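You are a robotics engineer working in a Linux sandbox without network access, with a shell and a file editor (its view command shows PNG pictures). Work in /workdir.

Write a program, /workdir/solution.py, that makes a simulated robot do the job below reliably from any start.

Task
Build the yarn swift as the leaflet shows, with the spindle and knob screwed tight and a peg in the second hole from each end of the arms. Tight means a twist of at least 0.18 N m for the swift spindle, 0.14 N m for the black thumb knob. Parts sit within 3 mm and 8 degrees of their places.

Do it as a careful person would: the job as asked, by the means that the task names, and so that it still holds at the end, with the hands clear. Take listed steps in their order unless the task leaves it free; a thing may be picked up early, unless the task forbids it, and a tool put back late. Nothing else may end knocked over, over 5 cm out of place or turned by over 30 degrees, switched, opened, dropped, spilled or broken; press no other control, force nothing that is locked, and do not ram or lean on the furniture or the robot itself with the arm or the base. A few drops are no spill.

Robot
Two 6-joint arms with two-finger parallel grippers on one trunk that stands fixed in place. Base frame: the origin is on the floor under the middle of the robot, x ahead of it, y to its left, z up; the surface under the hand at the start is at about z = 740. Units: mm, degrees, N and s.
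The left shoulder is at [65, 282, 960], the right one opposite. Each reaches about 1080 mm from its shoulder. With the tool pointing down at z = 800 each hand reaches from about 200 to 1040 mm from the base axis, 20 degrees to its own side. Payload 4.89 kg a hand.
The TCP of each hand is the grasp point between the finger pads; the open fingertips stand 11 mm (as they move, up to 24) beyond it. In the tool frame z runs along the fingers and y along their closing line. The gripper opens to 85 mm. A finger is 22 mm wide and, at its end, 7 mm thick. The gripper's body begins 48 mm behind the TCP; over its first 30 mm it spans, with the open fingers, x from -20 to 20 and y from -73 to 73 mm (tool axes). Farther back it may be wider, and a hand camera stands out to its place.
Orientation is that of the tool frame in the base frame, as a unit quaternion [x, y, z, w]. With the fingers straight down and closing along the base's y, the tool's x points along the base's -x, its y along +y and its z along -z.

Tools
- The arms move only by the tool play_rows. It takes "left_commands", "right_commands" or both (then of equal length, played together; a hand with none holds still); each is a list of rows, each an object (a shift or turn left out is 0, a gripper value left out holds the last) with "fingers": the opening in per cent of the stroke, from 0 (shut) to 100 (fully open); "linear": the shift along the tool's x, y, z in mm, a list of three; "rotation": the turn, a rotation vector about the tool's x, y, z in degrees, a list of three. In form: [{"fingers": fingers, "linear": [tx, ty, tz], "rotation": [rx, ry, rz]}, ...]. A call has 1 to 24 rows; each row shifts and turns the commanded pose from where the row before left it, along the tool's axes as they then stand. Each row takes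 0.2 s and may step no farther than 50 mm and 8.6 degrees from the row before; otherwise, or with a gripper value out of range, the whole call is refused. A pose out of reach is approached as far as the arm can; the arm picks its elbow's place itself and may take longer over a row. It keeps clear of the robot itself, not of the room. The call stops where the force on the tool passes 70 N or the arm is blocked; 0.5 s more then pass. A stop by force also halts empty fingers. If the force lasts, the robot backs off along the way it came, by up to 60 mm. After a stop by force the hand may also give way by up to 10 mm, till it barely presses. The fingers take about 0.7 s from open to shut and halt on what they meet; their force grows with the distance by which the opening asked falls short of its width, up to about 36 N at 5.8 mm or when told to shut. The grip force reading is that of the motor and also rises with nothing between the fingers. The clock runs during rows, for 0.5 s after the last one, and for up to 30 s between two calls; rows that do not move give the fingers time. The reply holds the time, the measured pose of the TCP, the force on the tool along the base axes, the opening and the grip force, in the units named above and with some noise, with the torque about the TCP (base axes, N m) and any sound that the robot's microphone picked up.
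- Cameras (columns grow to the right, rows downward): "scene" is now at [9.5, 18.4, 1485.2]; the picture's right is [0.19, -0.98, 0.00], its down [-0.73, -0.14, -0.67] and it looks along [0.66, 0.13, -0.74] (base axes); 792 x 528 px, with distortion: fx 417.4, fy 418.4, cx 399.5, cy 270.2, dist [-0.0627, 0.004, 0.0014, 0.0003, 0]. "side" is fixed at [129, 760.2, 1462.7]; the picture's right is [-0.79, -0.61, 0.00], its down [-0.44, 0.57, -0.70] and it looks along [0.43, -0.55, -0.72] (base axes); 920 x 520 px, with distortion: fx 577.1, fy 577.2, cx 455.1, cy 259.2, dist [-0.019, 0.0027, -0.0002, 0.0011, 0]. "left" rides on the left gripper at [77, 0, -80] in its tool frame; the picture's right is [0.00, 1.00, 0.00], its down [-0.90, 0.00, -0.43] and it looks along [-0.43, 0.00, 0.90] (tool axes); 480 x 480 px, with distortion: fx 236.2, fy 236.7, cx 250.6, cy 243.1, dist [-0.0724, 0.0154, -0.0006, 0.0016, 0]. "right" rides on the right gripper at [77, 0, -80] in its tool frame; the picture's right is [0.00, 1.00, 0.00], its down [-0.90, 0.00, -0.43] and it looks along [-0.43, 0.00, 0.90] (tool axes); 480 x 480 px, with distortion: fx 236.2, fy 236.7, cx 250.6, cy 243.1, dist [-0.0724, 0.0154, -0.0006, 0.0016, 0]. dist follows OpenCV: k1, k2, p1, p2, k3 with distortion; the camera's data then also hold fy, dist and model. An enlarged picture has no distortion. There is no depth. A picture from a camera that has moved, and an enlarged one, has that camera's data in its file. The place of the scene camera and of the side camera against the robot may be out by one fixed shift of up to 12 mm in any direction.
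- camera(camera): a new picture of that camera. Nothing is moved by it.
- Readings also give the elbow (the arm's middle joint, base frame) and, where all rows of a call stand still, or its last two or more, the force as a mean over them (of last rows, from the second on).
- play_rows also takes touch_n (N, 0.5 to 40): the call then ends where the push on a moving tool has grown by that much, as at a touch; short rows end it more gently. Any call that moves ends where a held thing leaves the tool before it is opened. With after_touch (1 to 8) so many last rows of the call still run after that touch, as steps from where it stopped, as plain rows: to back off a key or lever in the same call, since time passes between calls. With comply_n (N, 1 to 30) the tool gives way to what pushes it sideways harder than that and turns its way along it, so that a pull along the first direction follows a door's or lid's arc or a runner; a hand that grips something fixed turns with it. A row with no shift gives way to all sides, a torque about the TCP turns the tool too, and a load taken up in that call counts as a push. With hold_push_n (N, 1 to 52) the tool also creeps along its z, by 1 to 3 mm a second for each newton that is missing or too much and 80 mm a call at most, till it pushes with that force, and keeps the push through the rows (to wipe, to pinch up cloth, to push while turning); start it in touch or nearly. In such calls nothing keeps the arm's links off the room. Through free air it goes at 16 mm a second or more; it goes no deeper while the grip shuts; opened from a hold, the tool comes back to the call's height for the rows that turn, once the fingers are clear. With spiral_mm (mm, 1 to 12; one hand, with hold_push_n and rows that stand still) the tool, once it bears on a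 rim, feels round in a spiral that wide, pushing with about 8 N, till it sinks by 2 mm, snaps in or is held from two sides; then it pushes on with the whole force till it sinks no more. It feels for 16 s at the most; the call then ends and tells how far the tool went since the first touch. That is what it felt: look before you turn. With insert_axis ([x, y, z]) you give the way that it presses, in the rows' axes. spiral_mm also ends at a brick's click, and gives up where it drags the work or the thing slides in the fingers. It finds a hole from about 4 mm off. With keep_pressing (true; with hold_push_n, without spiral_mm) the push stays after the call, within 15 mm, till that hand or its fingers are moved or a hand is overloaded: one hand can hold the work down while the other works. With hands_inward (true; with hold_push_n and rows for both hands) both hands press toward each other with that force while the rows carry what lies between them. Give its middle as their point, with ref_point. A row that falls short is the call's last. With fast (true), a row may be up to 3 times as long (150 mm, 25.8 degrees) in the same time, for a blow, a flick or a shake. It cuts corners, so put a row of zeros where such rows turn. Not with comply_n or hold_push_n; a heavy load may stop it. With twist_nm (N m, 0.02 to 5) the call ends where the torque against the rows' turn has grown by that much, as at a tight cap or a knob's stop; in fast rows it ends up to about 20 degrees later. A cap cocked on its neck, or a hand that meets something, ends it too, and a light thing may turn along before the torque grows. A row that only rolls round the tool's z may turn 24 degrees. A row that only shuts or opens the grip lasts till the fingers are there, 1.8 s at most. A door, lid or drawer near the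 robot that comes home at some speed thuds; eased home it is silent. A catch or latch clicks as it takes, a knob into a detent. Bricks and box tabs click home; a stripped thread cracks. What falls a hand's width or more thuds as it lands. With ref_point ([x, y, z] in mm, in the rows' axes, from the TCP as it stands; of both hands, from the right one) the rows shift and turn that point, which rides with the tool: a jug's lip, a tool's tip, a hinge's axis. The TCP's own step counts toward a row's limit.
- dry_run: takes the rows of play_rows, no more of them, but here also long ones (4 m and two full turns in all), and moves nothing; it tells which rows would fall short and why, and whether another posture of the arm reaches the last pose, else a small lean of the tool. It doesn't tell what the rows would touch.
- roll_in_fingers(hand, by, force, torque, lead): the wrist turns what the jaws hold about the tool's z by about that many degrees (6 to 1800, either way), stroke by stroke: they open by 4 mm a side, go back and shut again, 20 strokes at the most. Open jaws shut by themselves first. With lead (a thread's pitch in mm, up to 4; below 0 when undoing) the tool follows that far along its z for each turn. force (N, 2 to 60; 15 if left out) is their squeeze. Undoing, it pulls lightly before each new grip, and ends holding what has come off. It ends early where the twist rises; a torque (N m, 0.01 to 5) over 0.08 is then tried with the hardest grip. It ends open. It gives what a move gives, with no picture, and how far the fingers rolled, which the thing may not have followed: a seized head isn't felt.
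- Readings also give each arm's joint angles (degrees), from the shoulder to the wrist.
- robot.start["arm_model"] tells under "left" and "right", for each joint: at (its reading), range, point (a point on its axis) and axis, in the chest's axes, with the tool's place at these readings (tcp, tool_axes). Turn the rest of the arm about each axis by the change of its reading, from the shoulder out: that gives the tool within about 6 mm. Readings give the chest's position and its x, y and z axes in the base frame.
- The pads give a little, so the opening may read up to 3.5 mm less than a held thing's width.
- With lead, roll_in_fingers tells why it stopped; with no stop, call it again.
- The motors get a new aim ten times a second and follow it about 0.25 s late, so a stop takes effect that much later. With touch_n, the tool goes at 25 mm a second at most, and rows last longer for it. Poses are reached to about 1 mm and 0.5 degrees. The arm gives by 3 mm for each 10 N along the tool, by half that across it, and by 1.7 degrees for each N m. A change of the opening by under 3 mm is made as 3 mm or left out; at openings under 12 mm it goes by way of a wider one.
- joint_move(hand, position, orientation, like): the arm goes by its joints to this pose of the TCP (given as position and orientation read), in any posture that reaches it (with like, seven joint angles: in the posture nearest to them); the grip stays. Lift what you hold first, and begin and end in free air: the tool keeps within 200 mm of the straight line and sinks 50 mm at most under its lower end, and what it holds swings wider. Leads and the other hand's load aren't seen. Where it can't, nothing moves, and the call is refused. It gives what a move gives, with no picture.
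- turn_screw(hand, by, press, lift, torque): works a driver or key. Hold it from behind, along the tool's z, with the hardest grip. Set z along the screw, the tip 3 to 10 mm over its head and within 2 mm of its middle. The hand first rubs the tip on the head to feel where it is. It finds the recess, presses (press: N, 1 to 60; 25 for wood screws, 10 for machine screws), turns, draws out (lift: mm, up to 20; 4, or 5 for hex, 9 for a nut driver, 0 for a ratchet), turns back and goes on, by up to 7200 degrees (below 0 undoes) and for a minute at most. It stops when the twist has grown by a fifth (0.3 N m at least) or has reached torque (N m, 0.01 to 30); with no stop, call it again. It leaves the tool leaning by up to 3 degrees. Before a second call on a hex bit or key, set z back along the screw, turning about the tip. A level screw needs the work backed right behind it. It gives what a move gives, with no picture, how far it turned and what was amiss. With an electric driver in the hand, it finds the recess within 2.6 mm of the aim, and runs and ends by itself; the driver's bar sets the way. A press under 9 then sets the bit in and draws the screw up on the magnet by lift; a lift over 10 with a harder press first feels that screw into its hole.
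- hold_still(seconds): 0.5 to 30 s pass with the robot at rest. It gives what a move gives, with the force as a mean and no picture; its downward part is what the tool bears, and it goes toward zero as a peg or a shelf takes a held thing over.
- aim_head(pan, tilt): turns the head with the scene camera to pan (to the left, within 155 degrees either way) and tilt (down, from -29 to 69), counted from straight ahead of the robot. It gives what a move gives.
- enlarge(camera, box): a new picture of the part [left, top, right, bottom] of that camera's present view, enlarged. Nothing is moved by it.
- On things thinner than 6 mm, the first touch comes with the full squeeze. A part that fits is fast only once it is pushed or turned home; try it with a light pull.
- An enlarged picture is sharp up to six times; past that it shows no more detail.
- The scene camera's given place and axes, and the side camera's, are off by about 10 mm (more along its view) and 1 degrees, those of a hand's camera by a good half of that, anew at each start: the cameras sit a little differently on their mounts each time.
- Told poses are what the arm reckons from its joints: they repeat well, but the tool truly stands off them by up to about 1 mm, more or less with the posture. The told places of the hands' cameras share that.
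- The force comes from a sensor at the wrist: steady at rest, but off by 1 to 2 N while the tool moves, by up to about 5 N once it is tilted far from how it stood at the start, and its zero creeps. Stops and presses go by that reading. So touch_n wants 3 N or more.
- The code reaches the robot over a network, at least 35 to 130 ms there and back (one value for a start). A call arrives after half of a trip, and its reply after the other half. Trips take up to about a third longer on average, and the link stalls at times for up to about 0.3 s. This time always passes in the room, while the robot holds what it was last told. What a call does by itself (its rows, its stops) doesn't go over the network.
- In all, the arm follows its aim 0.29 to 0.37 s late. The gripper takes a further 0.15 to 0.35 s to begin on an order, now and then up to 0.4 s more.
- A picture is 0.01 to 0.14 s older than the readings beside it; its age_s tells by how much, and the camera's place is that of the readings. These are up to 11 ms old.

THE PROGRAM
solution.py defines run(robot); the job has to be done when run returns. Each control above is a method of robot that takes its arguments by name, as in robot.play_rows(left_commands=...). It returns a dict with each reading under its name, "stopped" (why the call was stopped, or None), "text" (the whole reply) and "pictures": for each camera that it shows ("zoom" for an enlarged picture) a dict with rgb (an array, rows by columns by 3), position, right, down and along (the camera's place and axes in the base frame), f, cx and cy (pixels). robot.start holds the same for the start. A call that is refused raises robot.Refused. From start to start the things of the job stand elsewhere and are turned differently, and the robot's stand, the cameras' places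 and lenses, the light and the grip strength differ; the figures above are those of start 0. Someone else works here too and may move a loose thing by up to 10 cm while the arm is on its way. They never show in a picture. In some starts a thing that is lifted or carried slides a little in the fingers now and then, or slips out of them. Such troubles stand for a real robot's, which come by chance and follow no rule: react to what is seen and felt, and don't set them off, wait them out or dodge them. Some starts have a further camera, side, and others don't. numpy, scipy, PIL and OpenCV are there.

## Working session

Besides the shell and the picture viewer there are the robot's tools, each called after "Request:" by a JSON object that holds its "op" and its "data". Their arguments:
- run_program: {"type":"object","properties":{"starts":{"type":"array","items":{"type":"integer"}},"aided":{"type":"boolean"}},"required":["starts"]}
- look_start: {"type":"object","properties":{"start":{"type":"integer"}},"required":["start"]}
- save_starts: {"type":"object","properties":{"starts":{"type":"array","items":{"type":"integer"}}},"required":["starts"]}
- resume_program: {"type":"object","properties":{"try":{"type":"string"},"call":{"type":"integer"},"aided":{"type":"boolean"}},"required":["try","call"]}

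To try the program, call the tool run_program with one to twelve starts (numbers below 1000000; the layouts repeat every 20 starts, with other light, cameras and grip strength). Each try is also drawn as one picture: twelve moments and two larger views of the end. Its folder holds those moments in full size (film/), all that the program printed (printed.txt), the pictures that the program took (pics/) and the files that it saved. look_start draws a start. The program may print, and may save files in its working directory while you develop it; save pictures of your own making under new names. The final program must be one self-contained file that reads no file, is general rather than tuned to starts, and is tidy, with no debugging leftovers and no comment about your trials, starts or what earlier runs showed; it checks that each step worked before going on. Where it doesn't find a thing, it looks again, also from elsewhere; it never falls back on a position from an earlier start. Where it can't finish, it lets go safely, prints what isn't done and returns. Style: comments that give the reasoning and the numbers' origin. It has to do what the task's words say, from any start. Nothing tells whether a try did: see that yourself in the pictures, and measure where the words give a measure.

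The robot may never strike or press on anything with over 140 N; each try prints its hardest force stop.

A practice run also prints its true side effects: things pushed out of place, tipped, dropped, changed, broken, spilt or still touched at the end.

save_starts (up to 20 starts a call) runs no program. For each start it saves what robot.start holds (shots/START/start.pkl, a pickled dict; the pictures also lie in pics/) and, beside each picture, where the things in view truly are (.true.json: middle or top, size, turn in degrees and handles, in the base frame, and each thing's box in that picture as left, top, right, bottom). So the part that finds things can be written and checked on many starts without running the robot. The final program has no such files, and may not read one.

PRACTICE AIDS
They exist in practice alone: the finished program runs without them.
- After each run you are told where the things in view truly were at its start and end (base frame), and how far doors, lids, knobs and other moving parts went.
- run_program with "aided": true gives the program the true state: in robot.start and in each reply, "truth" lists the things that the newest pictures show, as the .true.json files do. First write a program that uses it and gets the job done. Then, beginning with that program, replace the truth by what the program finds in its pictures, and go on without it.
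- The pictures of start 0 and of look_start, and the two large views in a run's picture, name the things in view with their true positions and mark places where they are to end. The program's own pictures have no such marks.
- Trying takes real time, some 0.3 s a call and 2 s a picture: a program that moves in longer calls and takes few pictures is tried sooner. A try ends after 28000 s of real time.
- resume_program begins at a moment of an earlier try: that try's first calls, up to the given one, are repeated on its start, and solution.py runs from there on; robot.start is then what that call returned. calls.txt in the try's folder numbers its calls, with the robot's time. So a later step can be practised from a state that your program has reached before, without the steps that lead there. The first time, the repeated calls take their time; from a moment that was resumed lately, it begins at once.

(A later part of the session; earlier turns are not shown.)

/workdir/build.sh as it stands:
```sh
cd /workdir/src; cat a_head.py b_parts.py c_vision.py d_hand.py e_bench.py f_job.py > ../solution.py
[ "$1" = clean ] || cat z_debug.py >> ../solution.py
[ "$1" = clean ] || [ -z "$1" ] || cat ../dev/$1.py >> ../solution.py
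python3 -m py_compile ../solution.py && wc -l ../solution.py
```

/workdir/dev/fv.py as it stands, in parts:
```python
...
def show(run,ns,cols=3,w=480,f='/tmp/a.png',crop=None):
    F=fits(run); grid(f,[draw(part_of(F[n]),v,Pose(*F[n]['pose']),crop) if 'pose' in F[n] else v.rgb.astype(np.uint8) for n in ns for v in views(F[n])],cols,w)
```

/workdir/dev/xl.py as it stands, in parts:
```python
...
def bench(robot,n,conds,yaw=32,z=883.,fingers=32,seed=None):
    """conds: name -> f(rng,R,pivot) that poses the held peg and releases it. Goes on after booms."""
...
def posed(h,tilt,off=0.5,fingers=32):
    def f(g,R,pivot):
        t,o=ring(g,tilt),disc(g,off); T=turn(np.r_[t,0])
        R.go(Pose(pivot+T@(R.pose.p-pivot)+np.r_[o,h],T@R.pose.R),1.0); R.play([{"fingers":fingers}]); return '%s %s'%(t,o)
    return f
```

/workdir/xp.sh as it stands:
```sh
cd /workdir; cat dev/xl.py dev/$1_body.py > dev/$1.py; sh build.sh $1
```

```bash
cd /workdir && cat > dev/q2_body.py <<'EOF'
def _run(robot):
    bench(robot,200,{'h1.5t1':posed(1.5,1),'h0.3t1':posed(0.3,1),'h-0.7t1':posed(-0.7,1),'h0.3t0':posed(0.3,0)})
EOF
sh xp.sh q2
```

```text
1918 ../solution.py
```

Request:
{"op": "resume_program", "data": {"try": "023_start4", "call": 887, "aided": true}}

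```text
start 4: the program ran to its end; ended at 2225 s after 1021 calls; force stops 0; side effects: none; picture: runs/035_start4/film.png
truly, at the start (base frame, mm): notched swift foot middle [577.0, 71.0, 752.0], turned -180.0 degrees; swift cross foot middle [508.0, 221.0, 758.0], turned -15.0 degrees; wooden spacer middle [471.0, -400.0, 757.0], turned 170.0 degrees; nylon bearing ring middle [390.0, -301.0, 750.0], turned 23.0 degrees; brass washer middle [517.0, -267.0, 750.0], turned 63.0 degrees; pale swift arm middle [549.0, 375.0, 755.0], turned -15.0 degrees; dark swift arm middle [529.0, 298.0, 755.0], turned -15.0 degrees; yarn peg middle [651.0, -277.0, 800.0], turned -99.0 degrees; yarn peg middle [639.0, -351.0, 800.0], turned -99.0 degrees; yarn peg middle [626.0, -425.0, 800.0], turned -99.0 degrees; yarn peg middle [547.0, -412.0, 800.0], turned -99.0 degrees; swift spindle middle [572.0, -264.0, 801.0], turned -99.0 degrees; black thumb knob middle [389.0, -401.0, 756.0], turned -137.0 degrees; parts board middle [525.0, -332.0, 754.0], turned -99.0 degrees; leaflet middle [865.0, 72.0, 873.0], turned -83.0 degrees; parts board middle [529.0, 298.0, 743.0], turned -105.0 degrees
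truly, at the end (base frame, mm): notched swift foot middle [574.0, -9.0, 752.0], turned -147.0 degrees; swift cross foot middle [574.0, -9.0, 752.0], turned -56.0 degrees; wooden spacer middle [575.0, -9.0, 791.0], turned 158.0 degrees; nylon bearing ring middle [575.0, -8.0, 806.0], turned 26.0 degrees; brass washer middle [574.0, -8.0, 833.0], turned 80.0 degrees; pale swift arm middle [574.0, -9.0, 820.0], turned 36.0 degrees; dark swift arm middle [574.0, -9.0, 820.0], turned -55.0 degrees; yarn peg middle [553.0, 101.0, 749.0], turned 54.0 degrees; yarn peg middle [438.0, 72.0, 749.0], turned -116.0 degrees; yarn peg middle [471.0, -85.0, 866.0], turned 77.0 degrees; yarn peg middle [654.0, -215.0, 752.0], turned 14.0 degrees; swift spindle middle [574.0, -9.0, 796.0], turned -125.0 degrees; black thumb knob middle [574.0, -9.0, 849.0], turned -113.0 degrees; parts board middle [525.0, -332.0, 754.0], turned -99.0 degrees; parts board middle [529.0, 298.0, 743.0], turned -105.0 degrees; leaflet middle [865.0, 72.0, 873.0], turned -83.0 degrees
{'h1.5t1': [50, 0], 'h0.3t1': [50, 0], 'h-0.7t1': [50, 1], 'h0.3t0': [50, 1]}
```

```bash
cd /workdir; grep -v 'dyaw -\?[01] t0 z866 $' runs/035_start4/log.txt | cut -c1-150 | cut -d' ' -f3-
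```

```text
22 h-0.7t1 [-0.3 -1. ] [-0.2 -0.2] n 4 dyaw -37 t1 z871 BOOM
calm? [466.0, -77.0, 866.0] 2 -> [466.0, -77.0, 866.0] 0 n 2 False
38 h-0.7t1 [ 0.7 -0.7] [-0.1  0.4] n 2 dyaw 1 t3 z866 
39 h0.3t0 [0. 0.] [-0.4  0.1] n 1 dyaw -178 t0 z866 BOOM
calm? [468.0, -82.0, 866.0] 0 -> [468.0, -82.0, 866.0] 0 n 1 False
40 h1.5t1 [-1. -0.] [0.2 0.4] n 1 dyaw -2 t0 z866 
54 h-0.7t1 [0.8 0.6] [-0.3  0.3] n 1 dyaw 0 t1 z866 
61 h0.3t1 [0.9 0.3] [0.3 0.1] n 1 dyaw 0 t1 z866 
66 h-0.7t1 [-0.2  1. ] [0.3 0.1] n 1 dyaw 0 t1 z865 
67 h0.3t0 [-0. -0.] [0.2 0.3] n 1 dyaw 0 t1 z866 
118 h-0.7t1 [ 0.5 -0.9] [0.2 0.3] n 1 dyaw -5 t0 z866 
120 h1.5t1 [-0.2  1. ] [ 0.3 -0.3] n 1 dyaw 3 t0 z866 
124 h1.5t1 [1.  0.1] [-0.   0.5] n 1 dyaw -1 t1 z866 
129 h0.3t1 [0.3 0.9] [-0.1 -0.2] n 1 dyaw 0 t1 z866 
130 h-0.7t1 [ 0.1 -1. ] [ 0.2 -0. ] n 1 dyaw 0 t1 z866 
166 h-0.7t1 [-1.   0.2] [ 0.4 -0. ] n 1 dyaw 0 t1 z866 
168 h1.5t1 [ 0. -1.] [-0.1 -0.4] n 1 dyaw 0 t1 z866 
{'h1.5t1': [50, 0], 'h0.3t1': [50, 0], 'h-0.7t1': [50, 1], 'h0.3t0': [50, 1]}
real 2482.20320892334 cpu 6.902845751
```

```bash
cd /workdir; for s in 022_start3 022_start11 023_start0 023_start4 023_start6; do echo $s; awk '/screw on the knob/{f=1} f' runs/$s/log.txt | grep -E 'measure_grip|watch peg q|held|shut|pick peg' | cut -c1-170 | head -26; done
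```

```text
022_start3
 854.1 c558   shut w 34.0 [410.9 127.7 839.7]
 875.5 c575   fit#83 pick peg q 0.91 [653.9 -40.6 747. ] tilt 0.0 yaw 0.0 d [1.1 0.4 0. ] | ERR [0.9 0.4 0. ] tilt 0
 883.6 c579   shut w 15.6 [653.5 -41.3 817.4]
 889.3 c583   fit#84 measure_grip peg q 0.55 [613.8 250.8 851.9] tilt 2.2 yaw 50.2 d [-0.7 -1.3 -0.5] | ERR [ 1.2  1.1 -1.2] tilt 1
 889.3 c583   held [ 1.5  0.3 70.9] axis [-2.2 -0.4]
 889.3 c585   fit#87 watch peg q 0.77 [613.8 250.9 853.1] tilt 0.7 yaw 50.2 d [0.1 0.1 1.2] | ERR [-0.6  0.1  0.1] tilt 1
 889.3 c585   held [ 1.4  0.3 69.7] axis [-0.7 -0.4]
 915.7 c604   fit#88 measure_grip peg q 0.56 [613.5 251.6 854. ] tilt 1.1 yaw 50.2 d [-0.  -0.6 -1.1] | ERR [ 1.   0.4 -0. ] tilt 1
 915.7 c604   held [ 1.9 -0.1 70.8] axis [-1.9 -0.2]
 915.7 c606   fit#91 watch peg q 0.77 [613.7 251.8 854.4] tilt 0.3 yaw 50.2 d [0.2 0.2 0.4] | ERR [ 0.5 -0.2  0.4] tilt 1
 915.7 c606   held [ 1.6 -0.1 70.3] axis [-0.7 -0.2]
 961.6 c640   fit#95 pick peg q 0.92 [ 659.6 -115.4  747. ] tilt 0.0 yaw 0.0 d [1.1 0.5 0. ] | ERR [ 1.6 -0.4  0. ] tilt 0
 969.5 c644   shut w 15.6 [ 659.8 -115.3  817.4]
 977.2 c649   fit#96 measure_grip peg q 0.51 [436.1 283.  854.9] tilt 0.7 yaw 0.6 d [-1.5 -0.2  0.7] | ERR [0.7 0.1 0.9] tilt 0
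 977.2 c649   held [ 1.8 -0.3 69.7] axis [-0.7  0.3]
 977.2 c651   fit#99 watch peg q 0.71 [436.5 283.  854.4] tilt 0.2 yaw 0.6 d [ 0.4  0.  -0.5] | ERR [0.5 0.1 0.4] tilt 0
 977.2 c651   held [ 1.4 -0.3 70.2] axis [-0.   0.3]
1023.0 c685   fit#103 pick peg q 0.91 [ 665.4 -190.1  747. ] tilt 0.0 yaw 0.0 d [0.9 0.4 0. ] | ERR [ 1.4 -0.1  0. ] tilt 0
1030.8 c689   shut w 15.6 [ 665.4 -189.7  817. ]
1036.4 c693   fit#104 measure_grip peg q 0.42 [581.8  72.6 848.6] tilt 0.9 yaw 0.0 d [ 0.6 -0.  -3.1] | ERR [ 2.7 -0.4 -3.4] tilt 1
1036.4 c693   held [-0.7 -0.9 73.1] axis [-1.1  0.2]
1036.4 c695   fit#107 watch peg q 0.71 [580.6  72.6 851.8] tilt 0.1 yaw 0.0 d [-1.2 -0.   3.2] | ERR [ 0.7 -0.5 -0.2] tilt 1
1036.4 c695   held [ 0.5 -0.9 69.9] axis [-0.2  0.2]
1052.8 c707   fit#108 measure_grip peg q 0.49 [581.2  73.  853.6] tilt 1.8 yaw -0.0 d [ 0.1  0.2 -0.6] | ERR [-0.1 -1.1 -0.4] tilt 1
1052.8 c707   held [ 0.4 -0.6 70.5] axis [ 1.4 -0.8]
1052.8 c709   fit#111 watch peg q 0.70 [580.8  73.  854.1] tilt 1.2 yaw -0.0 d [-0.4 -0.   0.5] | ERR [-0.  -1.1  0.1] tilt 1
022_start11
 917.0 c580   shut w 34.1 [571.8  98.7 838.9]
 935.6 c597   fit#85 pick peg q 0.93 [850.1 -63.7 747. ] tilt 0.0 yaw 0.0 d [0.9 0.  0. ] | ERR [ 1.1 -0.7  0. ] tilt 0
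 945.1 c602   shut w 15.2 [839.4 -63.7 819.3]
 949.5 c605   fit#86 measure_grip peg q 0.62 [781.3 209.1 855.4] tilt 0.9 yaw 40.7 d [-1.5 -1.   0.2] | ERR [ 0.1 -1.   0.4] tilt 1
 949.5 c605   held [22.5  0.6 69. ] axis [-25.   -0.9]
 949.5 c607   fit#89 watch peg q 0.73 [781.7 209.5 856.1] tilt 0.7 yaw 40.7 d [0.5 0.4 0.6] | ERR [0.4 0.3 1.1] tilt 1
 949.5 c607   held [21.7  0.6 68.8] axis [-24.7  -0.9]
 993.7 c638   fit#93 pick peg q 0.94 [ 840.2 -138.3  747. ] tilt 0.0 yaw 0.0 d [ 0.4 -0.4  0. ] | ERR [ 1.2 -0.3  0. ] tilt 0
1004.0 c644   shut w 15.5 [ 840.  -138.5  817.3]
1011.9 c649   fit#94 measure_grip peg q 0.58 [607.7 252.6 854.9] tilt 0.8 yaw -0.5 d [-1.   0.6  0.4] | ERR [ 0.6 -0.1 -0.1] tilt 1
1011.9 c649   held [ 0.8  0.5 69.9] axis [-0.5 -0.5]
1011.9 c651   fit#97 watch peg q 0.64 [608.1 252.6 854.6] tilt 0.9 yaw -0.5 d [ 0.4 -0.  -0.3] | ERR [ 1.3 -0.1 -0.4] tilt 1
1011.9 c651   held [ 0.4  0.5 70.2] axis [-0.7 -0.5]
1056.0 c682   fit#101 pick peg q 0.91 [ 751.5 -202.8  747. ] tilt 0.0 yaw 0.0 d [ 0.5 -0.5  0. ] | ERR [ 0.5 -0.8  0. ] tilt 0
1066.3 c688   shut w 15.5 [ 751.2 -202.6  816.8]
1071.8 c692   fit#102 measure_grip peg q 0.63 [738.3  33.6 855. ] tilt 0.8 yaw 0.0 d [-0.9  0.5  0.7] | ERR [ 0.5 -0.1  1. ] tilt 1
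1071.8 c692   held [ 1.2  0.4 69.1] axis [-0.7 -0.5]
1071.8 c694   fit#105 watch peg q 0.68 [738.2  33.6 854. ] tilt 0.8 yaw 0.0 d [-0.1  0.  -1. ] | ERR [ 0.5 -0.1 -0.1] tilt 1
1071.8 c694   held [ 1.2  0.4 70.1] axis [-0.8 -0.5]
1116.9 c728   fit#109 pick peg q 0.94 [ 830.8 -212.6  747. ] tilt 0.0 yaw 0.0 d [ 0.4 -0.3  0. ] | ERR [ 0.8 -0.6  0. ] tilt 0
1125.1 c732   shut w 15.5 [ 830.8 -212.8  816.8]
1130.3 c735   fit#110 measure_grip peg q 0.55 [565.2  75.7 853.8] tilt 0.7 yaw 0.0 d [-1.3  0.7  0.7] | ERR [-0.4 -0.8  0.8] tilt 1
1130.3 c735   held [ 1.5  0.3 69.1] axis [-0.5 -0.3]
1130.3 c737   fit#113 watch peg q 0.51 [565.1  75.7 853.8] tilt 0.9 yaw 0.0 d [-0.1  0.  -0.1] | ERR [-0.2  0.2  0.8] tilt 1
1130.3 c737   held [ 1.6  0.3 69.1] axis [-0.8 -0.3]
023_start0
 851.5 c554   shut w 33.9 [552.8  71.5 839.7]
 869.8 c571   fit#84 pick peg q 0.90 [804.9 -97.8 747. ] tilt 0.0 yaw 0.0 d [ 2.7 -0.   0. ] | ERR [1.9 0.2 0. ] tilt 0
 879.7 c577   shut w 15.7 [797.5 -97.8 819.2]
 885.5 c581   fit#85 measure_grip peg q 0.59 [748.8 202.  855.2] tilt 1.0 yaw 42.2 d [-2.9 -1.6  1.6] | ERR [-0.4  0.5  1.2] tilt 0
 885.5 c581   held [17.2  0.8 68.6] axis [-18.1   0. ]
 885.5 c583   fit#88 watch peg q 0.75 [749.9 203.  854. ] tilt 0.3 yaw 42.2 d [ 1.1  1.  -1.2] | ERR [ 0.2  1.1 -0. ] tilt 0
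 885.5 c583   held [16.1  0.8 70.2] axis [-17.5   0. ]
 903.6 c596   fit#89 measure_grip peg q 0.60 [750.3 202.  855.5] tilt 0.3 yaw 42.1 d [-1.1 -1.1  1.2] | ERR [-0.6  0.3  1.5] tilt 0
 903.6 c596   held [17.3  0.7 68.6] axis [-17.9   0.1]
 903.6 c598   fit#92 watch peg q 0.76 [751.2 202.9 853.9] tilt 0.1 yaw 42.1 d [ 0.9  0.8 -1.7] | ERR [ 0.1  0.9 -0.1] tilt 0
 903.6 c598   held [16.6  0.7 70.5] axis [-17.6   0.1]
 938.8 c622   fit#93 measure_grip peg q 0.60 [750.1 202.9 855.8] tilt 0.5 yaw 42.1 d [-1.  -1.1  1.6] | ERR [-0.7  0.3  1.8] tilt 0
 938.8 c622   held [17.5  0.5 68.6] axis [-18.1   0.2]
 938.8 c624   fit#96 watch peg q 0.76 [751.  203.7 854.4] tilt 0.1 yaw 42.1 d [ 0.9  0.8 -1.4] | ERR [-0.1  0.8  0.4] tilt 0
 938.8 c624   held [16.8  0.5 70.3] axis [-17.7   0.2]
 983.8 c657   fit#100 pick peg q 0.90 [ 807.8 -172.6  747. ] tilt 0.0 yaw 0.0 d [0.9 0.  0. ] | ERR [0.8 0.4 0. ] tilt 0
 993.8 c663   shut w 16.0 [ 808.1 -173.1  817.5]
1001.5 c668   fit#101 measure_grip peg q 0.63 [571.1 228.6 855.4] tilt 0.7 yaw 0.1 d [-1.   0.3  1.2] | ERR [-0.4  0.3  1.4] tilt 1
1001.5 c668   held [ 1.   1.2 69.3] axis [-0.5 -0.8]
1001.5 c670   fit#104 watch peg q 0.59 [571.7 228.6 854.5] tilt 0.3 yaw 0.1 d [ 0.7 -0.  -0.9] | ERR [0.7 0.3 0.4] tilt 1
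1001.5 c670   held [ 0.3  1.2 70.2] axis [ 0.1 -0.8]
1020.6 c684   fit#105 measure_grip peg q 0.61 [570.8 228.4 854.3] tilt 0.3 yaw 0.1 d [-0.7  0.3  1. ] | ERR [-0.   0.6  1.3] tilt 0
1020.6 c684   held [ 1.   1.4 69.3] axis [-0.2 -0.6]
1020.6 c686   fit#108 watch peg q 0.60 [571.3 228.3 853. ] tilt 0.2 yaw 0.1 d [ 0.6 -0.  -1.4] | ERR [ 0.3  0.5 -0. ] tilt 0
1020.6 c686   held [ 0.5  1.4 70.6] axis [ 0.1 -0.6]
1068.5 c720   fit#112 pick peg q 0.90 [ 812.9 -247.5  747. ] tilt 0.0 yaw 0.0 d [ 1.5 -0.1  0. ] | ERR [0.9 0.5 0. ] tilt 0
023_start4
 921.3 c624   shut w 34.0 [475.6 -59.1 839.1]
 940.8 c641   fit#106 pick peg q 0.92 [ 651.8 -276.7  747. ] tilt 0.0 yaw 0.0 d [ 1.  -0.4  0. ] | ERR [0.8 0.3 0. ] tilt 0
 948.4 c645   shut w 15.5 [ 651.8 -276.6  817.6]
 954.4 c649   fit#107 measure_grip peg q 0.48 [680.3  62.9 853.4] tilt 0.6 yaw -0.6 d [-1.1  0.1  0.7] | ERR [-0.2  0.1  1.4] tilt 0
 954.4 c649   held [ 1.3 -0.3 69.9] axis [-0.6  0.1]
 954.4 c651   fit#110 watch peg q 0.73 [681.   62.9 852.4] tilt 0.5 yaw -0.6 d [ 0.7 -0.  -1. ] | ERR [0.4 0.  0.4] tilt 0
 954.4 c651   held [ 0.6 -0.3 70.9] axis [-0.5  0.1]
 970.8 c664   fit#111 measure_grip peg q 0.48 [680.6  61.9 854.6] tilt 0.2 yaw 0.0 d [-1.   0.2  0.9] | ERR [-0.3  0.   0.6] tilt 0
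 970.8 c664   held [ 1.6 -0.1 70. ] axis [-0.6  0.1]
 970.8 c666   fit#114 watch peg q 0.73 [681.3  61.9 853.8] tilt 0.3 yaw 0.0 d [ 0.8  0.  -0.8] | ERR [ 0.1  0.  -0.2] tilt 0
 970.8 c666   held [ 0.8 -0.1 70.8] axis [-0.2  0.1]
 983.8 c676   fit#115 measure_grip peg q 0.50 [680.5  61.6 855.2] tilt 0.6 yaw -0.0 d [-0.6 -0.1  1. ] | ERR [ 0.  -0.2  1.2] tilt 0
 983.8 c676   held [ 1.4 -0.2 69.8] axis [-0.6  0.2]
 983.8 c678   fit#118 watch peg q 0.74 [681.2  61.6 854.3] tilt 0.4 yaw -0.0 d [ 0.8  0.  -0.9] | ERR [ 0.5 -0.2  0.3] tilt 0
 983.8 c678   held [ 0.7 -0.2 70.7] axis [-0.3  0.2]
1009.5 c697   fit#119 measure_grip peg q 0.49 [680.6  62.1 855. ] tilt 0.5 yaw 0.0 d [-0.8  0.1  0.9] | ERR [0.  0.2 1. ] tilt 0
1009.5 c697   held [ 1.5 -0.1 69.8] axis [-0.7  0.2]
1009.5 c699   fit#122 watch peg q 0.73 [681.5  62.1 853.8] tilt 0.3 yaw 0.0 d [ 0.9  0.  -1.1] | ERR [ 0.8  0.2 -0.2] tilt 0
1009.5 c699   held [ 0.6 -0.1 71. ] axis [-0.6  0.2]
1054.6 c732   fit#126 pick peg q 0.91 [ 639.5 -350.7  747. ] tilt 0.0 yaw 0.0 d [0.9 0.  0. ] | ERR [0.5 0.3 0. ] tilt 0
1064.2 c738   shut w 15.5 [ 639.  -350.7  817.4]
1072.7 c743   fit#127 measure_grip peg q 0.56 [502.4  98.1 855.1] tilt 1.0 yaw 0.6 d [-1.3 -0.7  0.3] | ERR [-0.1 -0.1  0.1] tilt 1
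1072.7 c743   held [ 0.8 -0.8 70.1] axis [-0.5  1.1]
1072.7 c745   fit#130 watch peg q 0.58 [502.9  98.1 854.4] tilt 0.9 yaw 0.6 d [ 0.4  0.  -0.7] | ERR [0.1 0.9 0.4] tilt 1
1072.7 c745   held [ 0.3 -0.8 70.8] axis [-0.2  1.1]
1117.6 c778   fit#134 pick peg q 0.90 [ 548.6 -411.9  747. ] tilt 0.0 yaw 0.0 d [ 1.1 -0.3  0. ] | ERR [1.6 0.1 0. ] tilt 0
023_start6
 900.7 c578   shut w 33.9 [477.2  12.8 838.7]
 919.8 c595   fit#86 pick peg q 0.89 [ 702.2 -159.6  747. ] tilt 0.0 yaw 0.0 d [ 1.  -0.5  0. ] | ERR [ 0.2 -0.6  0. ] tilt 0
 927.9 c599   shut w 16.0 [ 702.1 -159.6  816.9]
 933.8 c603   fit#87 measure_grip peg q 0.51 [666.4 153.7 854.1] tilt 1.5 yaw 0.0 d [-1.   0.1  0.2] | ERR [ 0.  -1.5  0.1] tilt 0
 933.8 c603   held [ 0.7 -0.1 69.7] axis [-0.5 -1.2]
 933.8 c605   fit#90 watch peg q 0.72 [666.8 153.7 854. ] tilt 1.4 yaw 0.0 d [ 0.4  0.  -0.1] | ERR [ 0.2 -1.5 -0.1] tilt 0
 933.8 c605   held [ 0.2 -0.1 69.8] axis [-0.3 -1.2]
 947.8 c615   fit#91 measure_grip peg q 0.51 [667.4 153.  854.3] tilt 0.2 yaw -0.0 d [-0.2 -0.1 -0.3] | ERR [ 0.3 -0.8  0.3] tilt 2
 947.8 c615   held [ 0.5 -0.2 70.1] axis [-0.4 -1.2]
 947.8 c617   fit#94 watch peg q 0.71 [667.6 153.  854.2] tilt 0.2 yaw -0.0 d [ 0.2 -0.  -0.1] | ERR [ 0.5 -0.8  0.2] tilt 2
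 947.8 c617   held [ 0.3 -0.2 70.3] axis [-0.4 -1.2]
 968.4 c632   fit#95 measure_grip peg q 0.53 [667.8 152.7 854.1] tilt 0.8 yaw -0.1 d [-0.2  0.2  0.2] | ERR [ 0.5 -1.1  0.1] tilt 2
 968.4 c632   held [ 0.5 -0.  70.1] axis [-0.7 -1.2]
 968.4 c634   fit#98 watch peg q 0.71 [668.1 152.7 854.1] tilt 0.4 yaw -0.1 d [0.3 0.  0.1] | ERR [ 0.4 -1.1  0.1] tilt 2
 968.4 c634   held [ 0.2 -0.  70. ] axis [-0.3 -1.2]
 989.3 c649   fit#99 measure_grip peg q 0.50 [667.7 153.3 854.2] tilt 0.4 yaw -0.2 d [-0.5 -0.   0.4] | ERR [ 0.  -0.6  0.2] tilt 2
 989.3 c649   held [ 0.7 -0.1 69.6] axis [-0.6 -1.2]
 989.3 c651   fit#102 watch peg q 0.71 [667.9 153.3 854.8] tilt 0.2 yaw -0.2 d [0.2 0.  0.6] | ERR [-0.1 -0.6  0.8] tilt 2
 989.3 c651   held [ 0.5 -0.1 69.1] axis [-0.2 -1.2]
1034.8 c685   fit#106 pick peg q 0.90 [ 704.5 -234.7  747. ] tilt 0.0 yaw 0.0 d [ 0.5 -0.3  0. ] | ERR [ 0.5 -0.7  0. ] tilt 0
1044.9 c691   shut w 15.7 [ 704.2 -234.7  818.1]
1053.0 c696   fit#107 measure_grip peg q 0.62 [488.2 164.7 855.6] tilt 1.0 yaw 0.0 d [-1.6  0.5  1.2] | ERR [-0.6 -0.2  1.6] tilt 1
1053.0 c696   held [ 1.1  0.4 69.9] axis [-0.2 -0.8]
1053.0 c698   fit#110 watch peg q 0.75 [488.8 164.7 854.3] tilt 0.9 yaw 0.0 d [ 0.6  0.  -1.3] | ERR [-0.1 -0.2  0.3] tilt 1
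1053.0 c698   held [ 0.5  0.4 71.2] axis [-0.1 -0.8]
1096.1 c729   fit#114 pick peg q 0.90 [ 707.3 -309.6  747. ] tilt 0.0 yaw 0.0 d [ 0.8 -0.4  0. ] | ERR [ 0.3 -0.6  0. ] tilt 0
```

```bash
cd /workdir && for s in runs/022_* runs/023_*; do echo $s $(grep 'peg_is_in peg' $s/log.txt | sed -E 's/.* q ([0-9.]+) .*\] tilt ([0-9.]+) yaw.* tilt ([0-9]+)$/\1:\2:\3/' | head -14); done; grep -h 'mount left' runs/02[23]_*/log.txt | cut -c1-90
```

```text
runs/022_start11 0.84:0.5:0 0.68:0.6:0 0.84:0.7:0 0.71:0.5:0 0.85:0.5:0 0.67:0.6:0 0.84:0.6:0 0.71:0.5:0
runs/022_start3 0.88:0.1:0 0.75:0.1:0 0.83:0.0:0 0.79:0.1:0 0.88:0.1:0 0.77:0.1:0 0.82:0.1:0 0.80:0.1:0
runs/023_start0 0.86:0.2:0 0.67:0.0:0 0.24:3.0:8 0.08:0.0:5 0.85:0.2:0 0.82:0.1:0 0.15:0.4:89 0.13:0.0:89 0.18:1.1:0 0.07:0.0:0 0.86:0.1:0 0.77:0.2:0 0.73:0.2:0 0.74:0.1:0
runs/023_start2 0.86:0.1:0 0.73:0.1:0 0.79:0.1:0 0.78:0.0:0 0.88:0.1:0 0.75:0.1:0 0.80:0.1:0 0.77:0.1:0
runs/023_start4 0.87:0.2:0 0.69:0.2:0 0.80:0.1:0 0.27:3.0:6 0.10:0.0:6
runs/023_start6 0.88:0.3:0 0.77:0.2:0 0.81:0.2:0 0.88:0.1:0 0.88:0.2:0 0.78:0.2:0 0.81:0.2:0 0.87:0.2:0
runs/023_start8 0.83:0.0:0 0.80:0.2:0 0.86:0.0:0 0.82:0.2:1 0.70:0.0:0 0.11:0.7:89 0.04:0.0:89 0.19:2.4:0 0.06:0.0:0 0.14:0.3:0 0.02:0.0:0 0.80:0.2:0 0.78:0.0:0 0.77:0.3:0
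runs/023_start9 0.09:2.1:0 0.17:0.0:0 0.09:2.1:0 0.17:0.0:0 0.10:2.1:0 0.17:0.0:0 0.10:2.2:0 0.13:0.0:0 0.10:1.2:1 0.17:0.0:1 0.87:0.1:0 0.57:0.0:0 0.83:0.1:0 0.09:0.9:13
  37.7 c31   mount left [5.4, -4.76, -10.85, 0.06, -0.21, 0.67] [725.  231.8 740. ] tilt 0
 144.0 c103   mount left [5.99, -5.09, -11.87, -0.08, -0.33, 0.55] [670.3 138.3 740. ] til
  36.6 c31   mount left [5.34, 5.46, 6.79, -0.05, -0.02, 0.09] [565.5 173.1 746. ] tilt 0.
 134.8 c101   mount left [4.67, 5.25, 6.32, -0.13, 0.13, 0.15] [510.8 181.5 740. ] tilt 0.
  39.1 c31   mount left [5.56, -1.46, -0.61, 0.28, 0.14, -0.11] [700.8 132.1 740. ] tilt 0
 145.4 c103   mount left [5.6, -2.39, -0.71, 0.08, 0.16, -0.18] [651.  122.8 740. ] tilt 0
  38.7 c31   mount left [2.84, -1.73, -0.35, -0.05, -0.69, 0.81] [676.6 159.4 740. ] tilt 
 140.4 c101   mount left [1.39, -1.81, 0.2, -0.03, -0.39, 0.98] [602.6 169.7 740. ] tilt 0
  40.8 c31   mount left [1.6, -5.78, -11.07, -0.02, 0.31, -0.05] [576.4  71.5 740. ] tilt 
 143.5 c103   mount left [2.77, -4.42, -12.0, 0.14, -0.03, 0.1] [578.1 -13.2 740. ] tilt 0
  37.5 c31   mount left [-0.79, 0.58, -3.21, -0.09, 0.09, -0.37] [571.3 148.3 740. ] tilt 
 138.0 c101   mount left [-0.8, -0.04, -3.13, -0.2, 0.09, -0.31] [571.1  66.  740. ] tilt 
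  41.1 c31   mount left [6.86, 3.44, -0.43, -0.35, -0.12, 0.51] [648.6 152.1 740. ] tilt 0
 147.2 c101   mount left [8.1, 2.52, -0.26, -0.59, -0.41, 0.52] [601.6  58.  740. ] tilt 0
  40.5 c31   mount left [1.15, 5.38, 5.25, -0.41, -0.28, 0.19] [646.1 195.8 741.1] tilt 0.
 168.2 c113   mount left [1.13, 5.06, 5.75, -0.47, -0.22, 0.12] [603.4 170.9 740. ] tilt 0
```

```bash
cd /workdir && cat dev/fv.py; awk '/screw on the knob/{f=1} f' runs/023_start2/log.txt | grep -E 'land|lower|feel|rubs|aim' | cut -c1-130 | head -60
```

```text
from vt import *
import re
np.set_printoptions(precision=1,suppress=True,linewidth=160)
def fits(run):
    out={}; import glob
    for fn in sorted(glob.glob(f'/workdir/runs/{run}/fits*.pkl')):
        f=open(fn,'rb')
        while True:
            try: d=pickle.load(f)
            except Exception: break
            out[d['n']]=d
    for l in open(f'/workdir/runs/{run}/log.txt'):
        m=re.search(r'fit#(\d+).*ERR \[(.*?)\] tilt (\d+)',l)
        if m and int(m[1]) in out: out[int(m[1])]['err']=np.array([float(x) for x in m[2].split()]); out[int(m[1])]['ttilt']=int(m[3])
    return out
def views(d):
    V=[View(dict(raw,rgb=cv2.imdecode(png,1)),mount) for raw,mount,call,png in d['views']]
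    for v,c in zip(V,d.get('cams',[])): v.camera=Pose(*c)
    return V
def part_of(d): return eval(d['part'])
def centre(d): return Pose(*d['pose']).points(Z*part_of(d).height/2)-d['err']
def show(run,ns,cols=3,w=480,f='/tmp/a.png',crop=None):
    F=fits(run); grid(f,[draw(part_of(F[n]),v,Pose(*F[n]['pose']),crop) if 'pose' in F[n] else v.rgb.astype(np.uint8) for n in ns for v in views(F[n])],cols,w)
 921.4 c614   fit#90 aim peg hole q 0.83 [703.6 253.5 829. ] tilt 0.0 yaw 0.0 d [-0.1  0.5  0. ] | ERR [ 0.5 -0.8]
 924.2 c617        land off [-0.  -0.1  0.5]
 926.0 c618        lower 829.0 off [ 0.2 -0.  -0.1]  [ 0.6  0.7 -0.2]
 927.5 c619        feel [0.4 0.4 0. ]
 928.8 c620        lower 827.0 off [ 0.1 -0.1 -0.2]  [ 0.5  0.8 -1.1]
 930.3 c621        feel [ 0.6  0.4 -1.6]
 931.4 c622        lower 825.7 off [ 0.2 -0.1  0.4]  [ 0.2  0.6 -0.5]
 932.8 c623        feel [ 0.6  0.4 -0.9]
 933.9 c624        lower 824.4 off [ 0.3 -0.1  0.8]  [ 0.8  0.5 -0.6]
 935.4 c625        feel [ 0.8  0.6 -0.9]
 936.8 c626        lower 822.5 off [ 0.8 -0.3 -0.4]  [ 0.4  0.4 -1. ]
 938.3 c627        feel [ 0.4  0.  -0.8]
 939.8 c628        lower 820.0 off [ 0.8 -0.3 -0.3]  [ 0.5  0.4 -0.8]
 941.2 c629        feel [ 0.3  0.5 -1.1]
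 942.9 c630        lower 817.0 off [ 0.9 -0.1 -0.3]  [ 0.3  0.2 -1.1]
 944.4 c631        feel [ 0.1  0.2 -1.2]
 945.9 c632        lower 814.5 off [ 1.  -0.3  0.2]  [ 0.7  1.1 -0.8]
 947.3 c633        feel [ 0.8  1.  -0.8]
 947.3 c633 >>> the peg rubs in its hole; trying again
 952.8 c634        lower 831.0 off [ 1.   0.2 -1.6]  [-0.1  1.2 -1.7]
 954.2 c635        lower 843.0 off [ 0.9 -0.1 -0.3]  [ 0.4  0.9 -1.4]
 956.0 c639   fit#94 aim peg hole q 0.83 [704.  253.9 829. ] tilt 0.0 yaw 0.0 d [0.3 0.8 0. ] | ERR [-0.1 -0.4]
 960.8 c644        land off [-0.1  0.1 -0.1]
 962.7 c645        lower 829.0 off [ 0.3  0.3 -0.1]  [ 0.6  0.6 -0.7]
 964.2 c646        feel [ 0.7  0.3 -0.5]
 965.4 c647        lower 827.0 off [0.2 0.4 0.2]  [ 0.1  0.4 -0.4]
 966.9 c648        feel [ 0.   0.2 -0.8]
 966.9 c648 >>> the peg rubs in its hole; trying again
 968.8 c649        lower 831.0 off [ 0.5  0.1 -0.3]  [ 0.   0.8 -1.3]
 970.2 c650        lower 843.0 off [ 0.7 -0.1 -0.1]  [ 0.6  0.7 -1.1]
 972.0 c654   fit#98 aim peg hole q 0.83 [704.  253.8 829. ] tilt 0.0 yaw 0.0 d [0.3 0.8 0. ] | ERR [-0.1 -0.5]
 978.0 c660        land off [-0.   0.5  0.8]
 979.9 c661        lower 829.0 off [-0.   0.3 -1.6]  [ 0.   0.6 -1.5]
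 981.3 c662        feel [ 0.4  0.4 -1.2]
 982.4 c663        lower 827.0 off [0.1 0.3 0.6]  [ 0.2  0.5 -0.9]
 983.9 c664        feel [ 0.1  0.8 -1.4]
 985.1 c665        lower 825.7 off [-0.   0.2  0.2]  [ 0.1  0.8 -0.4]
 986.6 c666        feel [-0.2  0.8 -0.4]
 986.6 c666 >>> the peg rubs in its hole; trying again
 988.9 c667        lower 831.0 off [ 0.2  0.3 -0.3]  [ 0.2  0.5 -2. ]
 990.3 c668        lower 843.0 off [-0.   0.1 -0.4]  [ 0.5  0.9 -1.4]
 992.1 c672   fit#102 aim peg hole q 0.82 [703.7 254.2 829. ] tilt 0.0 yaw 0.0 d [0.  1.2 0. ] | ERR [-0.4 -0.1]
 995.9 c676        land off [-0.1  0.2  0.2]
 997.7 c677        lower 829.0 off [-0.   0.3  0.3]  [-0.2  1.1 -0.9]
 999.2 c678        feel [-0.3  0.7 -1. ]
1000.7 c679        lower 827.0 off [-0.   0.2  0.4]  [ 0.1  1.4 -0.3]
1002.1 c680        feel [ 0.   1.3 -0.7]
1003.4 c681        lower 825.7 off [ 0.1  0.4 -0.3]  [ 0.2  0.9 -0.8]
1004.9 c682        feel [ 0.2  0.9 -0.9]
1006.0 c683        lower 824.4 off [0.1 0.2 0.1]  [ 0.1  1.1 -0.9]
1007.4 c684        feel [ 0.3  1.1 -0.5]
1007.4 c684 >>> the peg rubs in its hole; trying again
1010.1 c685        lower 831.0 off [ 0.1  0.2 -0.7]  [-0.2  1.3 -0.8]
1011.6 c686        lower 843.0 off [0.4 0.2 0.3]  [ 0.3  0.7 -2. ]
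1013.3 c690   fit#106 aim peg hole q 0.82 [702.7 254.9 829. ] tilt 0.0 yaw 0.0 d [-1.   1.9  0. ] | ERR [-1.3  0.7]
1017.1 c694        land off [-0.1  0.  -0.1]
1018.9 c695        lower 829.0 off [-0.  -0.4 -0.4]  [ 0.1  0.6 -0.3]
1020.4 c696        feel [-0.3  0.3 -0.2]
1021.7 c697        lower 827.0 off [ 0.1 -0.2  0.6]  [-0.3  1.1 -0.6]
1023.1 c698        feel [ 0.   0.9 -0.8]
```

```bash
cd /workdir && head -4 runs/024_start4/log.txt | cut -c1-330; head -3 runs/026_start4/log.txt | cut -c1-330;  head -3 runs/027_start4/log.txt | cut -c1-330; for s in 4 0 9; do echo == $s; n=$(grep -n -m1 -E 'peg_is_in peg q 0\.[0-3]' runs/023_start$s/log.txt | cut -d: -f1); sed -n "$((n-26)),$((n))p" runs/023_start$s/log.txt | grep -v 'feel' | cut -c1-150; done
```

```text
1261.0 c5 x001 all notched [575, -8, 752] t0 y-147 pale [575, -8, 820] t0 y32 dark [575, -8, 820] t0 y-58 knob [575, -8, 849] t0 y-114 peg [684, 61, 866] t0 y-104 peg [507, 101, 866] t0 y-102 peg [466, -78, 867] t2 y-100 peg [643, -116, 866] t0 y-102
1261.0 c6 x002 r notched [575, -8, 752] t0 y-147 pale [575, -8, 820] t0 y32 dark [575, -8, 820] t0 y-58 knob [575, -8, 849] t0 y-114 peg [684, 61, 866] t0 y-104 peg [507, 101, 866] t0 y-102 peg [466, -78, 867] t2 y-100 peg [643, -116, 866] t0 y-102
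1261.0 c7 x003 mouth notched [575, -8, 752] t0 y-147 pale [575, -8, 820] t0 y32 dark [575, -8, 820] t0 y-58 knob [575, -8, 849] t0 y-114 peg [684, 61, 866] t0 y-104 peg [507, 101, 866] t0 y-102 peg [466, -78, 867] t2 y-100 peg [643, -116, 866] t0 y-102
1262.3 c9 x004 wait notched [575, -8, 752] t0 y-147 pale [575, -8, 820] t0 y32 dark [575, -8, 820] t0 y-58 knob [575, -8, 849] t0 y-114 peg [684, 61, 866] t0 y-104 peg [507, 101, 866] t0 y-102 peg [466, -78, 866] t2 y-100 peg [643, -116, 866] t0 y-102
1260.1 c2 x1 open wNone FNone pale t1 y37 dark t1 y-54 | [679, 72, 872] t3 [526, 87, 883] t34 [472, -80, 870] t5 [649, -106, 868] t6
1260.1 c3 x2 open wNone FNone pale t1 y38 dark t1 y-51 | [678, 72, 868] t4 [547, 80, 853] t71 [476, -86, 865] t4 [655, -104, 865] t4
1260.1 c4 x3 open wNone FNone pale t1 y40 dark t1 y-50 | [677, 71, 866] t6 [563, 75, 817] t124 [477, -85, 869] t3 [658, -107, 871] t3
   0.0 c1 x1 held [-0.  0.] pale t0 y32 dark t0 y-58 | [684, 61, 866] t0 [507, 101, 866] t0 [466, -78, 867] t2 [643, -116, 866] t0
   0.0 c2 x2 held [0. 0.] pale t0 y32 dark t0 y-58 | [684, 61, 866] t0 [507, 101, 866] t0 [466, -78, 867] t2 [643, -116, 866] t0
   0.0 c3 x3 held [0. 0.] pale t0 y32 dark t0 y-58 | [684, 61, 866] t0 [507, 101, 866] t0 [466, -78, 866] t2 [643, -116, 866] t0
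== 4
1224.7 c860 >>> the peg rubs in its hole; trying again
1227.0 c861        lower 831.0 off [ 0.1  0.3 -0. ]  [-0.4  1.2 -2.1]
1228.5 c862        lower 843.0 off [0.2 0.2 0.4]  [-0.5  1.1 -2.2]
1229.4 c864   fit#151 measure_grip peg q 0.44 [466.3 -78.3 852.4] tilt 0.2 yaw -0.2 d [-0.9  0.2 -0.8] | ERR [ 0.2  1.5 -0.6] tilt 2
1229.4 c864   held [ 1.1 -0.  70.5] axis [-0.7  1.5]
1229.4 c865   fit#152 aim peg hole q 0.67 [467.6 -76.3 829. ] tilt 0.0 yaw 0.0 d [0.2 2.4 0. ] | ERR [-0.1  1.4]
1229.4 c866   fit#153 watch peg hole q 0.25 [470.2 -76.6 829.9] tilt 0.0 yaw 0.0 d [ 2.6 -0.3  0.9] | ERR [2.5 1.1]
1229.4 c866   fit#154 watch peg q 0.69 [466.9 -78.4 853.8] tilt 0.2 yaw -0.2 d [ 0.6 -0.   1.4] | ERR [ 1.   1.5 -0.2] tilt 2
1229.4 c866   held [ 0.4 -0.  69. ] axis [-0.9  1.5]
1235.3 c871        land off [ 0.2 -0.2 -0.1]
1237.2 c872        lower 829.0 off [ 0.  -0.4  0.6]  [-0.6  1.  -1.6]
1240.2 c874        lower 827.0 off [-0.3  0.7 -0.5]  [-0.7  1.  -1.2]
1242.8 c876        lower 825.7 off [ 0.1  0.5 -0.1]  [-0.6  0.8 -1.7]
1245.4 c878        lower 824.4 off [-0.1  0.6  0.2]  [-0.7  0.8 -1.9]
1248.4 c880        lower 822.5 off [0.  0.6 0.1]  [-0.3  1.1 -2. ]
1251.4 c882        lower 820.0 off [ 0.6  0.7 -0.8]  [-0.4  1.  -1.6]
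1254.4 c884        lower 817.0 off [0.4 0.4 0. ]  [-0.4  1.1 -1.6]
1257.3 c886        lower 814.5 off [ 0.6  0.5 -0.1]  [ 0.1  1.4 -1.6]
1261.6 c890   fit#155 peg_is_in peg q 0.27 [470.4 -75.4 804. ] tilt 3.0 yaw -1.1 d [ 6.1  3.6 -9.9] | ERR [  6.6 -14.4 -11. ] tilt 6
== 0
1064.7 c717   grasp right peg [ 811.4 -247.4  747. ] tilt 0.0 yaw 0.0 tool yaw -0 lean 0 open 33.5 clear 39.0
1068.5 c720   fit#112 pick peg q 0.90 [ 812.9 -247.5  747. ] tilt 0.0 yaw 0.0 d [ 1.5 -0.1  0. ] | ERR [0.9 0.5 0. ] tilt 0
1076.2 c724   shut w 16.0 [ 813.2 -247.6  817. ]
1081.8 c728   fit#113 measure_grip peg q 0.50 [727.3  25.5 849.5] tilt 1.5 yaw -0.0 d [ 0.5 -0.  -4. ] | ERR [ 0.1 -1.1 -3.5] tilt 1
1081.8 c728   held [-0.5  0.1 74. ] axis [ 1.5 -0.7]
1081.8 c729   fit#114 aim peg hole q 0.73 [729.   25.7 829. ] tilt 0.0 yaw 0.0 d [2.4 1.3 0. ] | ERR [0.2 0.5]
1081.8 c730   fit#115 watch peg hole q 0.60 [727.7  25.1 830.6] tilt 0.0 yaw 0.0 d [-1.3 -0.6  1.6] | ERR [-1.1 -0. ]
1081.8 c730   fit#116 watch peg q 0.69 [725.9  25.5 853.7] tilt 0.8 yaw -0.0 d [-1.4  0.   4.3] | ERR [ 0.3 -0.1 -0.3] tilt 1
1081.8 c730   held [ 0.9  0.1 69.8] axis [-0.2 -0.7]
1085.7 c733        land off [-0.1 -0.2 -0.4]
1087.7 c734        lower 829.0 off [-0.   0.2  0.1]  [ 0.1 -1.   1.5]
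1090.7 c736        lower 827.0 off [0.1 0.  0.1]  [ 0.5 -0.2  1.5]
1093.5 c738        lower 825.7 off [ 0.1  0.  -0.3]  [ 0.6 -0.4  1.6]
1096.2 c740        lower 824.4 off [-0.   0.1 -0.4]  [ 0.4 -0.2  1.5]
1099.0 c742        lower 822.5 off [0.1 0.2 0.7]  [ 0.4 -0.8  1.2]
1102.2 c744        lower 820.0 off [ 0.1  0.1 -0.5]  [ 0.  -0.7  1. ]
1105.2 c746        lower 817.0 off [-0.   0.  -0.3]  [ 0.  -1.   1.8]
1108.3 c748        lower 814.5 off [-0.   0.   0.2]  [ 0.3 -0.3  0.9]
1112.6 c752   fit#117 peg_is_in peg q 0.24 [720.8  24.2 813.4] tilt 3.0 yaw -1.1 d [-4.5  0.4 -1.2] | ERR [ -60.  -108.8   -5.7] tilt 8
== 9
1066.7 c695 >>> the peg rubs in its hole; trying again
1069.1 c696        lower 831.0 off [-0.2 -0.  -0.6]  [-0.8 -0.2 -0.7]
1070.7 c697        lower 843.0 off [-0.2  0.1  0. ]  [-1.5  0.9 -0.2]
1072.7 c700   fit#112 measure_grip peg q 0.56 [709.3 245.6 852.9] tilt 2.5 yaw 45.5 d [ 1.4  1.3 -1.4] | ERR [-0.3 -1.  -1.2] tilt 0
1072.7 c700   held [14.6 -0.5 72.5] axis [-14.4  -0. ]
1072.7 c701   fit#113 aim peg hole q 0.85 [709.  243.3 829. ] tilt 0.0 yaw 0.0 d [ 1.4 -0.9  0. ] | ERR [-0.6  0. ]
1072.7 c702   fit#114 watch peg hole q 0.70 [709.3 243.1 829.4] tilt 0.0 yaw 0.0 d [ 0.3 -0.1  0.4] | ERR [-0.2 -0.1]
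1072.7 c702   fit#115 watch peg q 0.78 [708.  244.3 854. ] tilt 0.0 yaw 45.5 d [-1.3 -1.3  1.1] | ERR [ 0.  -0.7 -0. ] tilt 0
1072.7 c702   held [16.1 -0.5 70.9] axis [-16.8  -0. ]
1079.3 c707        land off [0.1 0.1 0.6]
1081.3 c708        lower 829.0 off [ 0.6  0.4 -0.6]  [-0.8  0.4 -0.2]
1084.3 c710        lower 827.0 off [0.6 0.4 0.6]  [-1.   0.9 -0.4]
1087.3 c712        lower 825.7 off [0.6 0.4 0.2]  [-0.7  0.8 -0.4]
1090.3 c714        lower 824.4 off [ 0.7  0.4 -0.4]  [-1.   0.4  0.1]
1093.3 c716        lower 822.5 off [ 0.3  0.5 -0.2]  [-1.5  0.6 -0.3]
1094.9 c717 >>> the peg rubs in its hole; trying again
1098.3 c718        lower 831.0 off [ 0.7  1.2 -0.9]  [-1.1  0.3 -0.5]
1099.9 c719        lower 843.0 off [0.6 1.3 0.2]  [-0.7  0.1 -0.6]
1099.9 c719 >>> the peg does not go in; starting this step again
1107.5 c723        r {'touch_n': 5} STOP p [758.3 -84.7 833.6] yaw -0.2 F [-1.4  0.1  0.7] Tz 0.00 w 15.7
1113.5 c728   fit#116 peg_is_in peg q 0.09 [705.2 246.5 806.6] tilt 2.1 yaw -0.7 d [-2.7  2.4 -6.9] | ERR [-58.7 331.5  59.5] tilt 0
```

```bash
cd /workdir/dev && cat vt.py | head -40; cat > w10.py <<'EOF'
from fv import *
show('023_start4',[151,152,154,107,108,110],3,480)
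EOF
python3 w10.py
```

```text
import sys,time,pickle,os
from ds import *
exec(''.join(open('/workdir/src/'+f).read() for f in ('a_head.py','b_parts.py','c_vision.py','d_hand.py')))
KEY={'notched':NOTCHED_FOOT,'cross':CROSS_FOOT,'pale':PALE_ARM,'dark':DARK_ARM,'spacer':SPACER,'ring':RING,'washer':WASHER,'knob':KNOB,'spindle':SPINDLE,'peg':PEG}
def truth(T,k): return [t for t in T if k+' ' in t['name']+' ']
def tpose(t,part): return upright(np.array(t['centre'])-Z*part.height/2,t['yaw'])
def draw(part,view,pose,crop=None):
    im=view.rgb.astype(np.uint8).copy(); s=2; im=cv2.resize(im,None,fx=s,fy=s,interpolation=cv2.INTER_CUBIC)
    o=visible_outline(part,view,pose); ax=pose.R[None]
    if part.round: ax=facing(view,pose.p[None],ax)
    u,v=view.place(o[:,:3],pose.p[None],ax); m,_=edge_match(part,o,view,pose.p[None],pose.R[None],(0.6,))
    for a,b,c in zip(u[0],v[0],m[0]): cv2.circle(im,(int((a+.5)*s*16-8),int((b+.5)*s*16-8)),28,(0,255,0) if c>.5 else (255,0,0),-1,cv2.LINE_AA,4)
    if crop:
        cu,cv=(u.min()+u.max())/2*s,(v.min()+v.max())/2*s; r=max(np.ptp(u),np.ptp(v))*s*0.65
        im=cv2.getRectSubPix(im,(int(2*r),int(2*r)),(float(cu),float(cv)))
    return im
def mounts(s):
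    return pickle.load(open('/tmp/mounts.pkl','rb'))[s]
```

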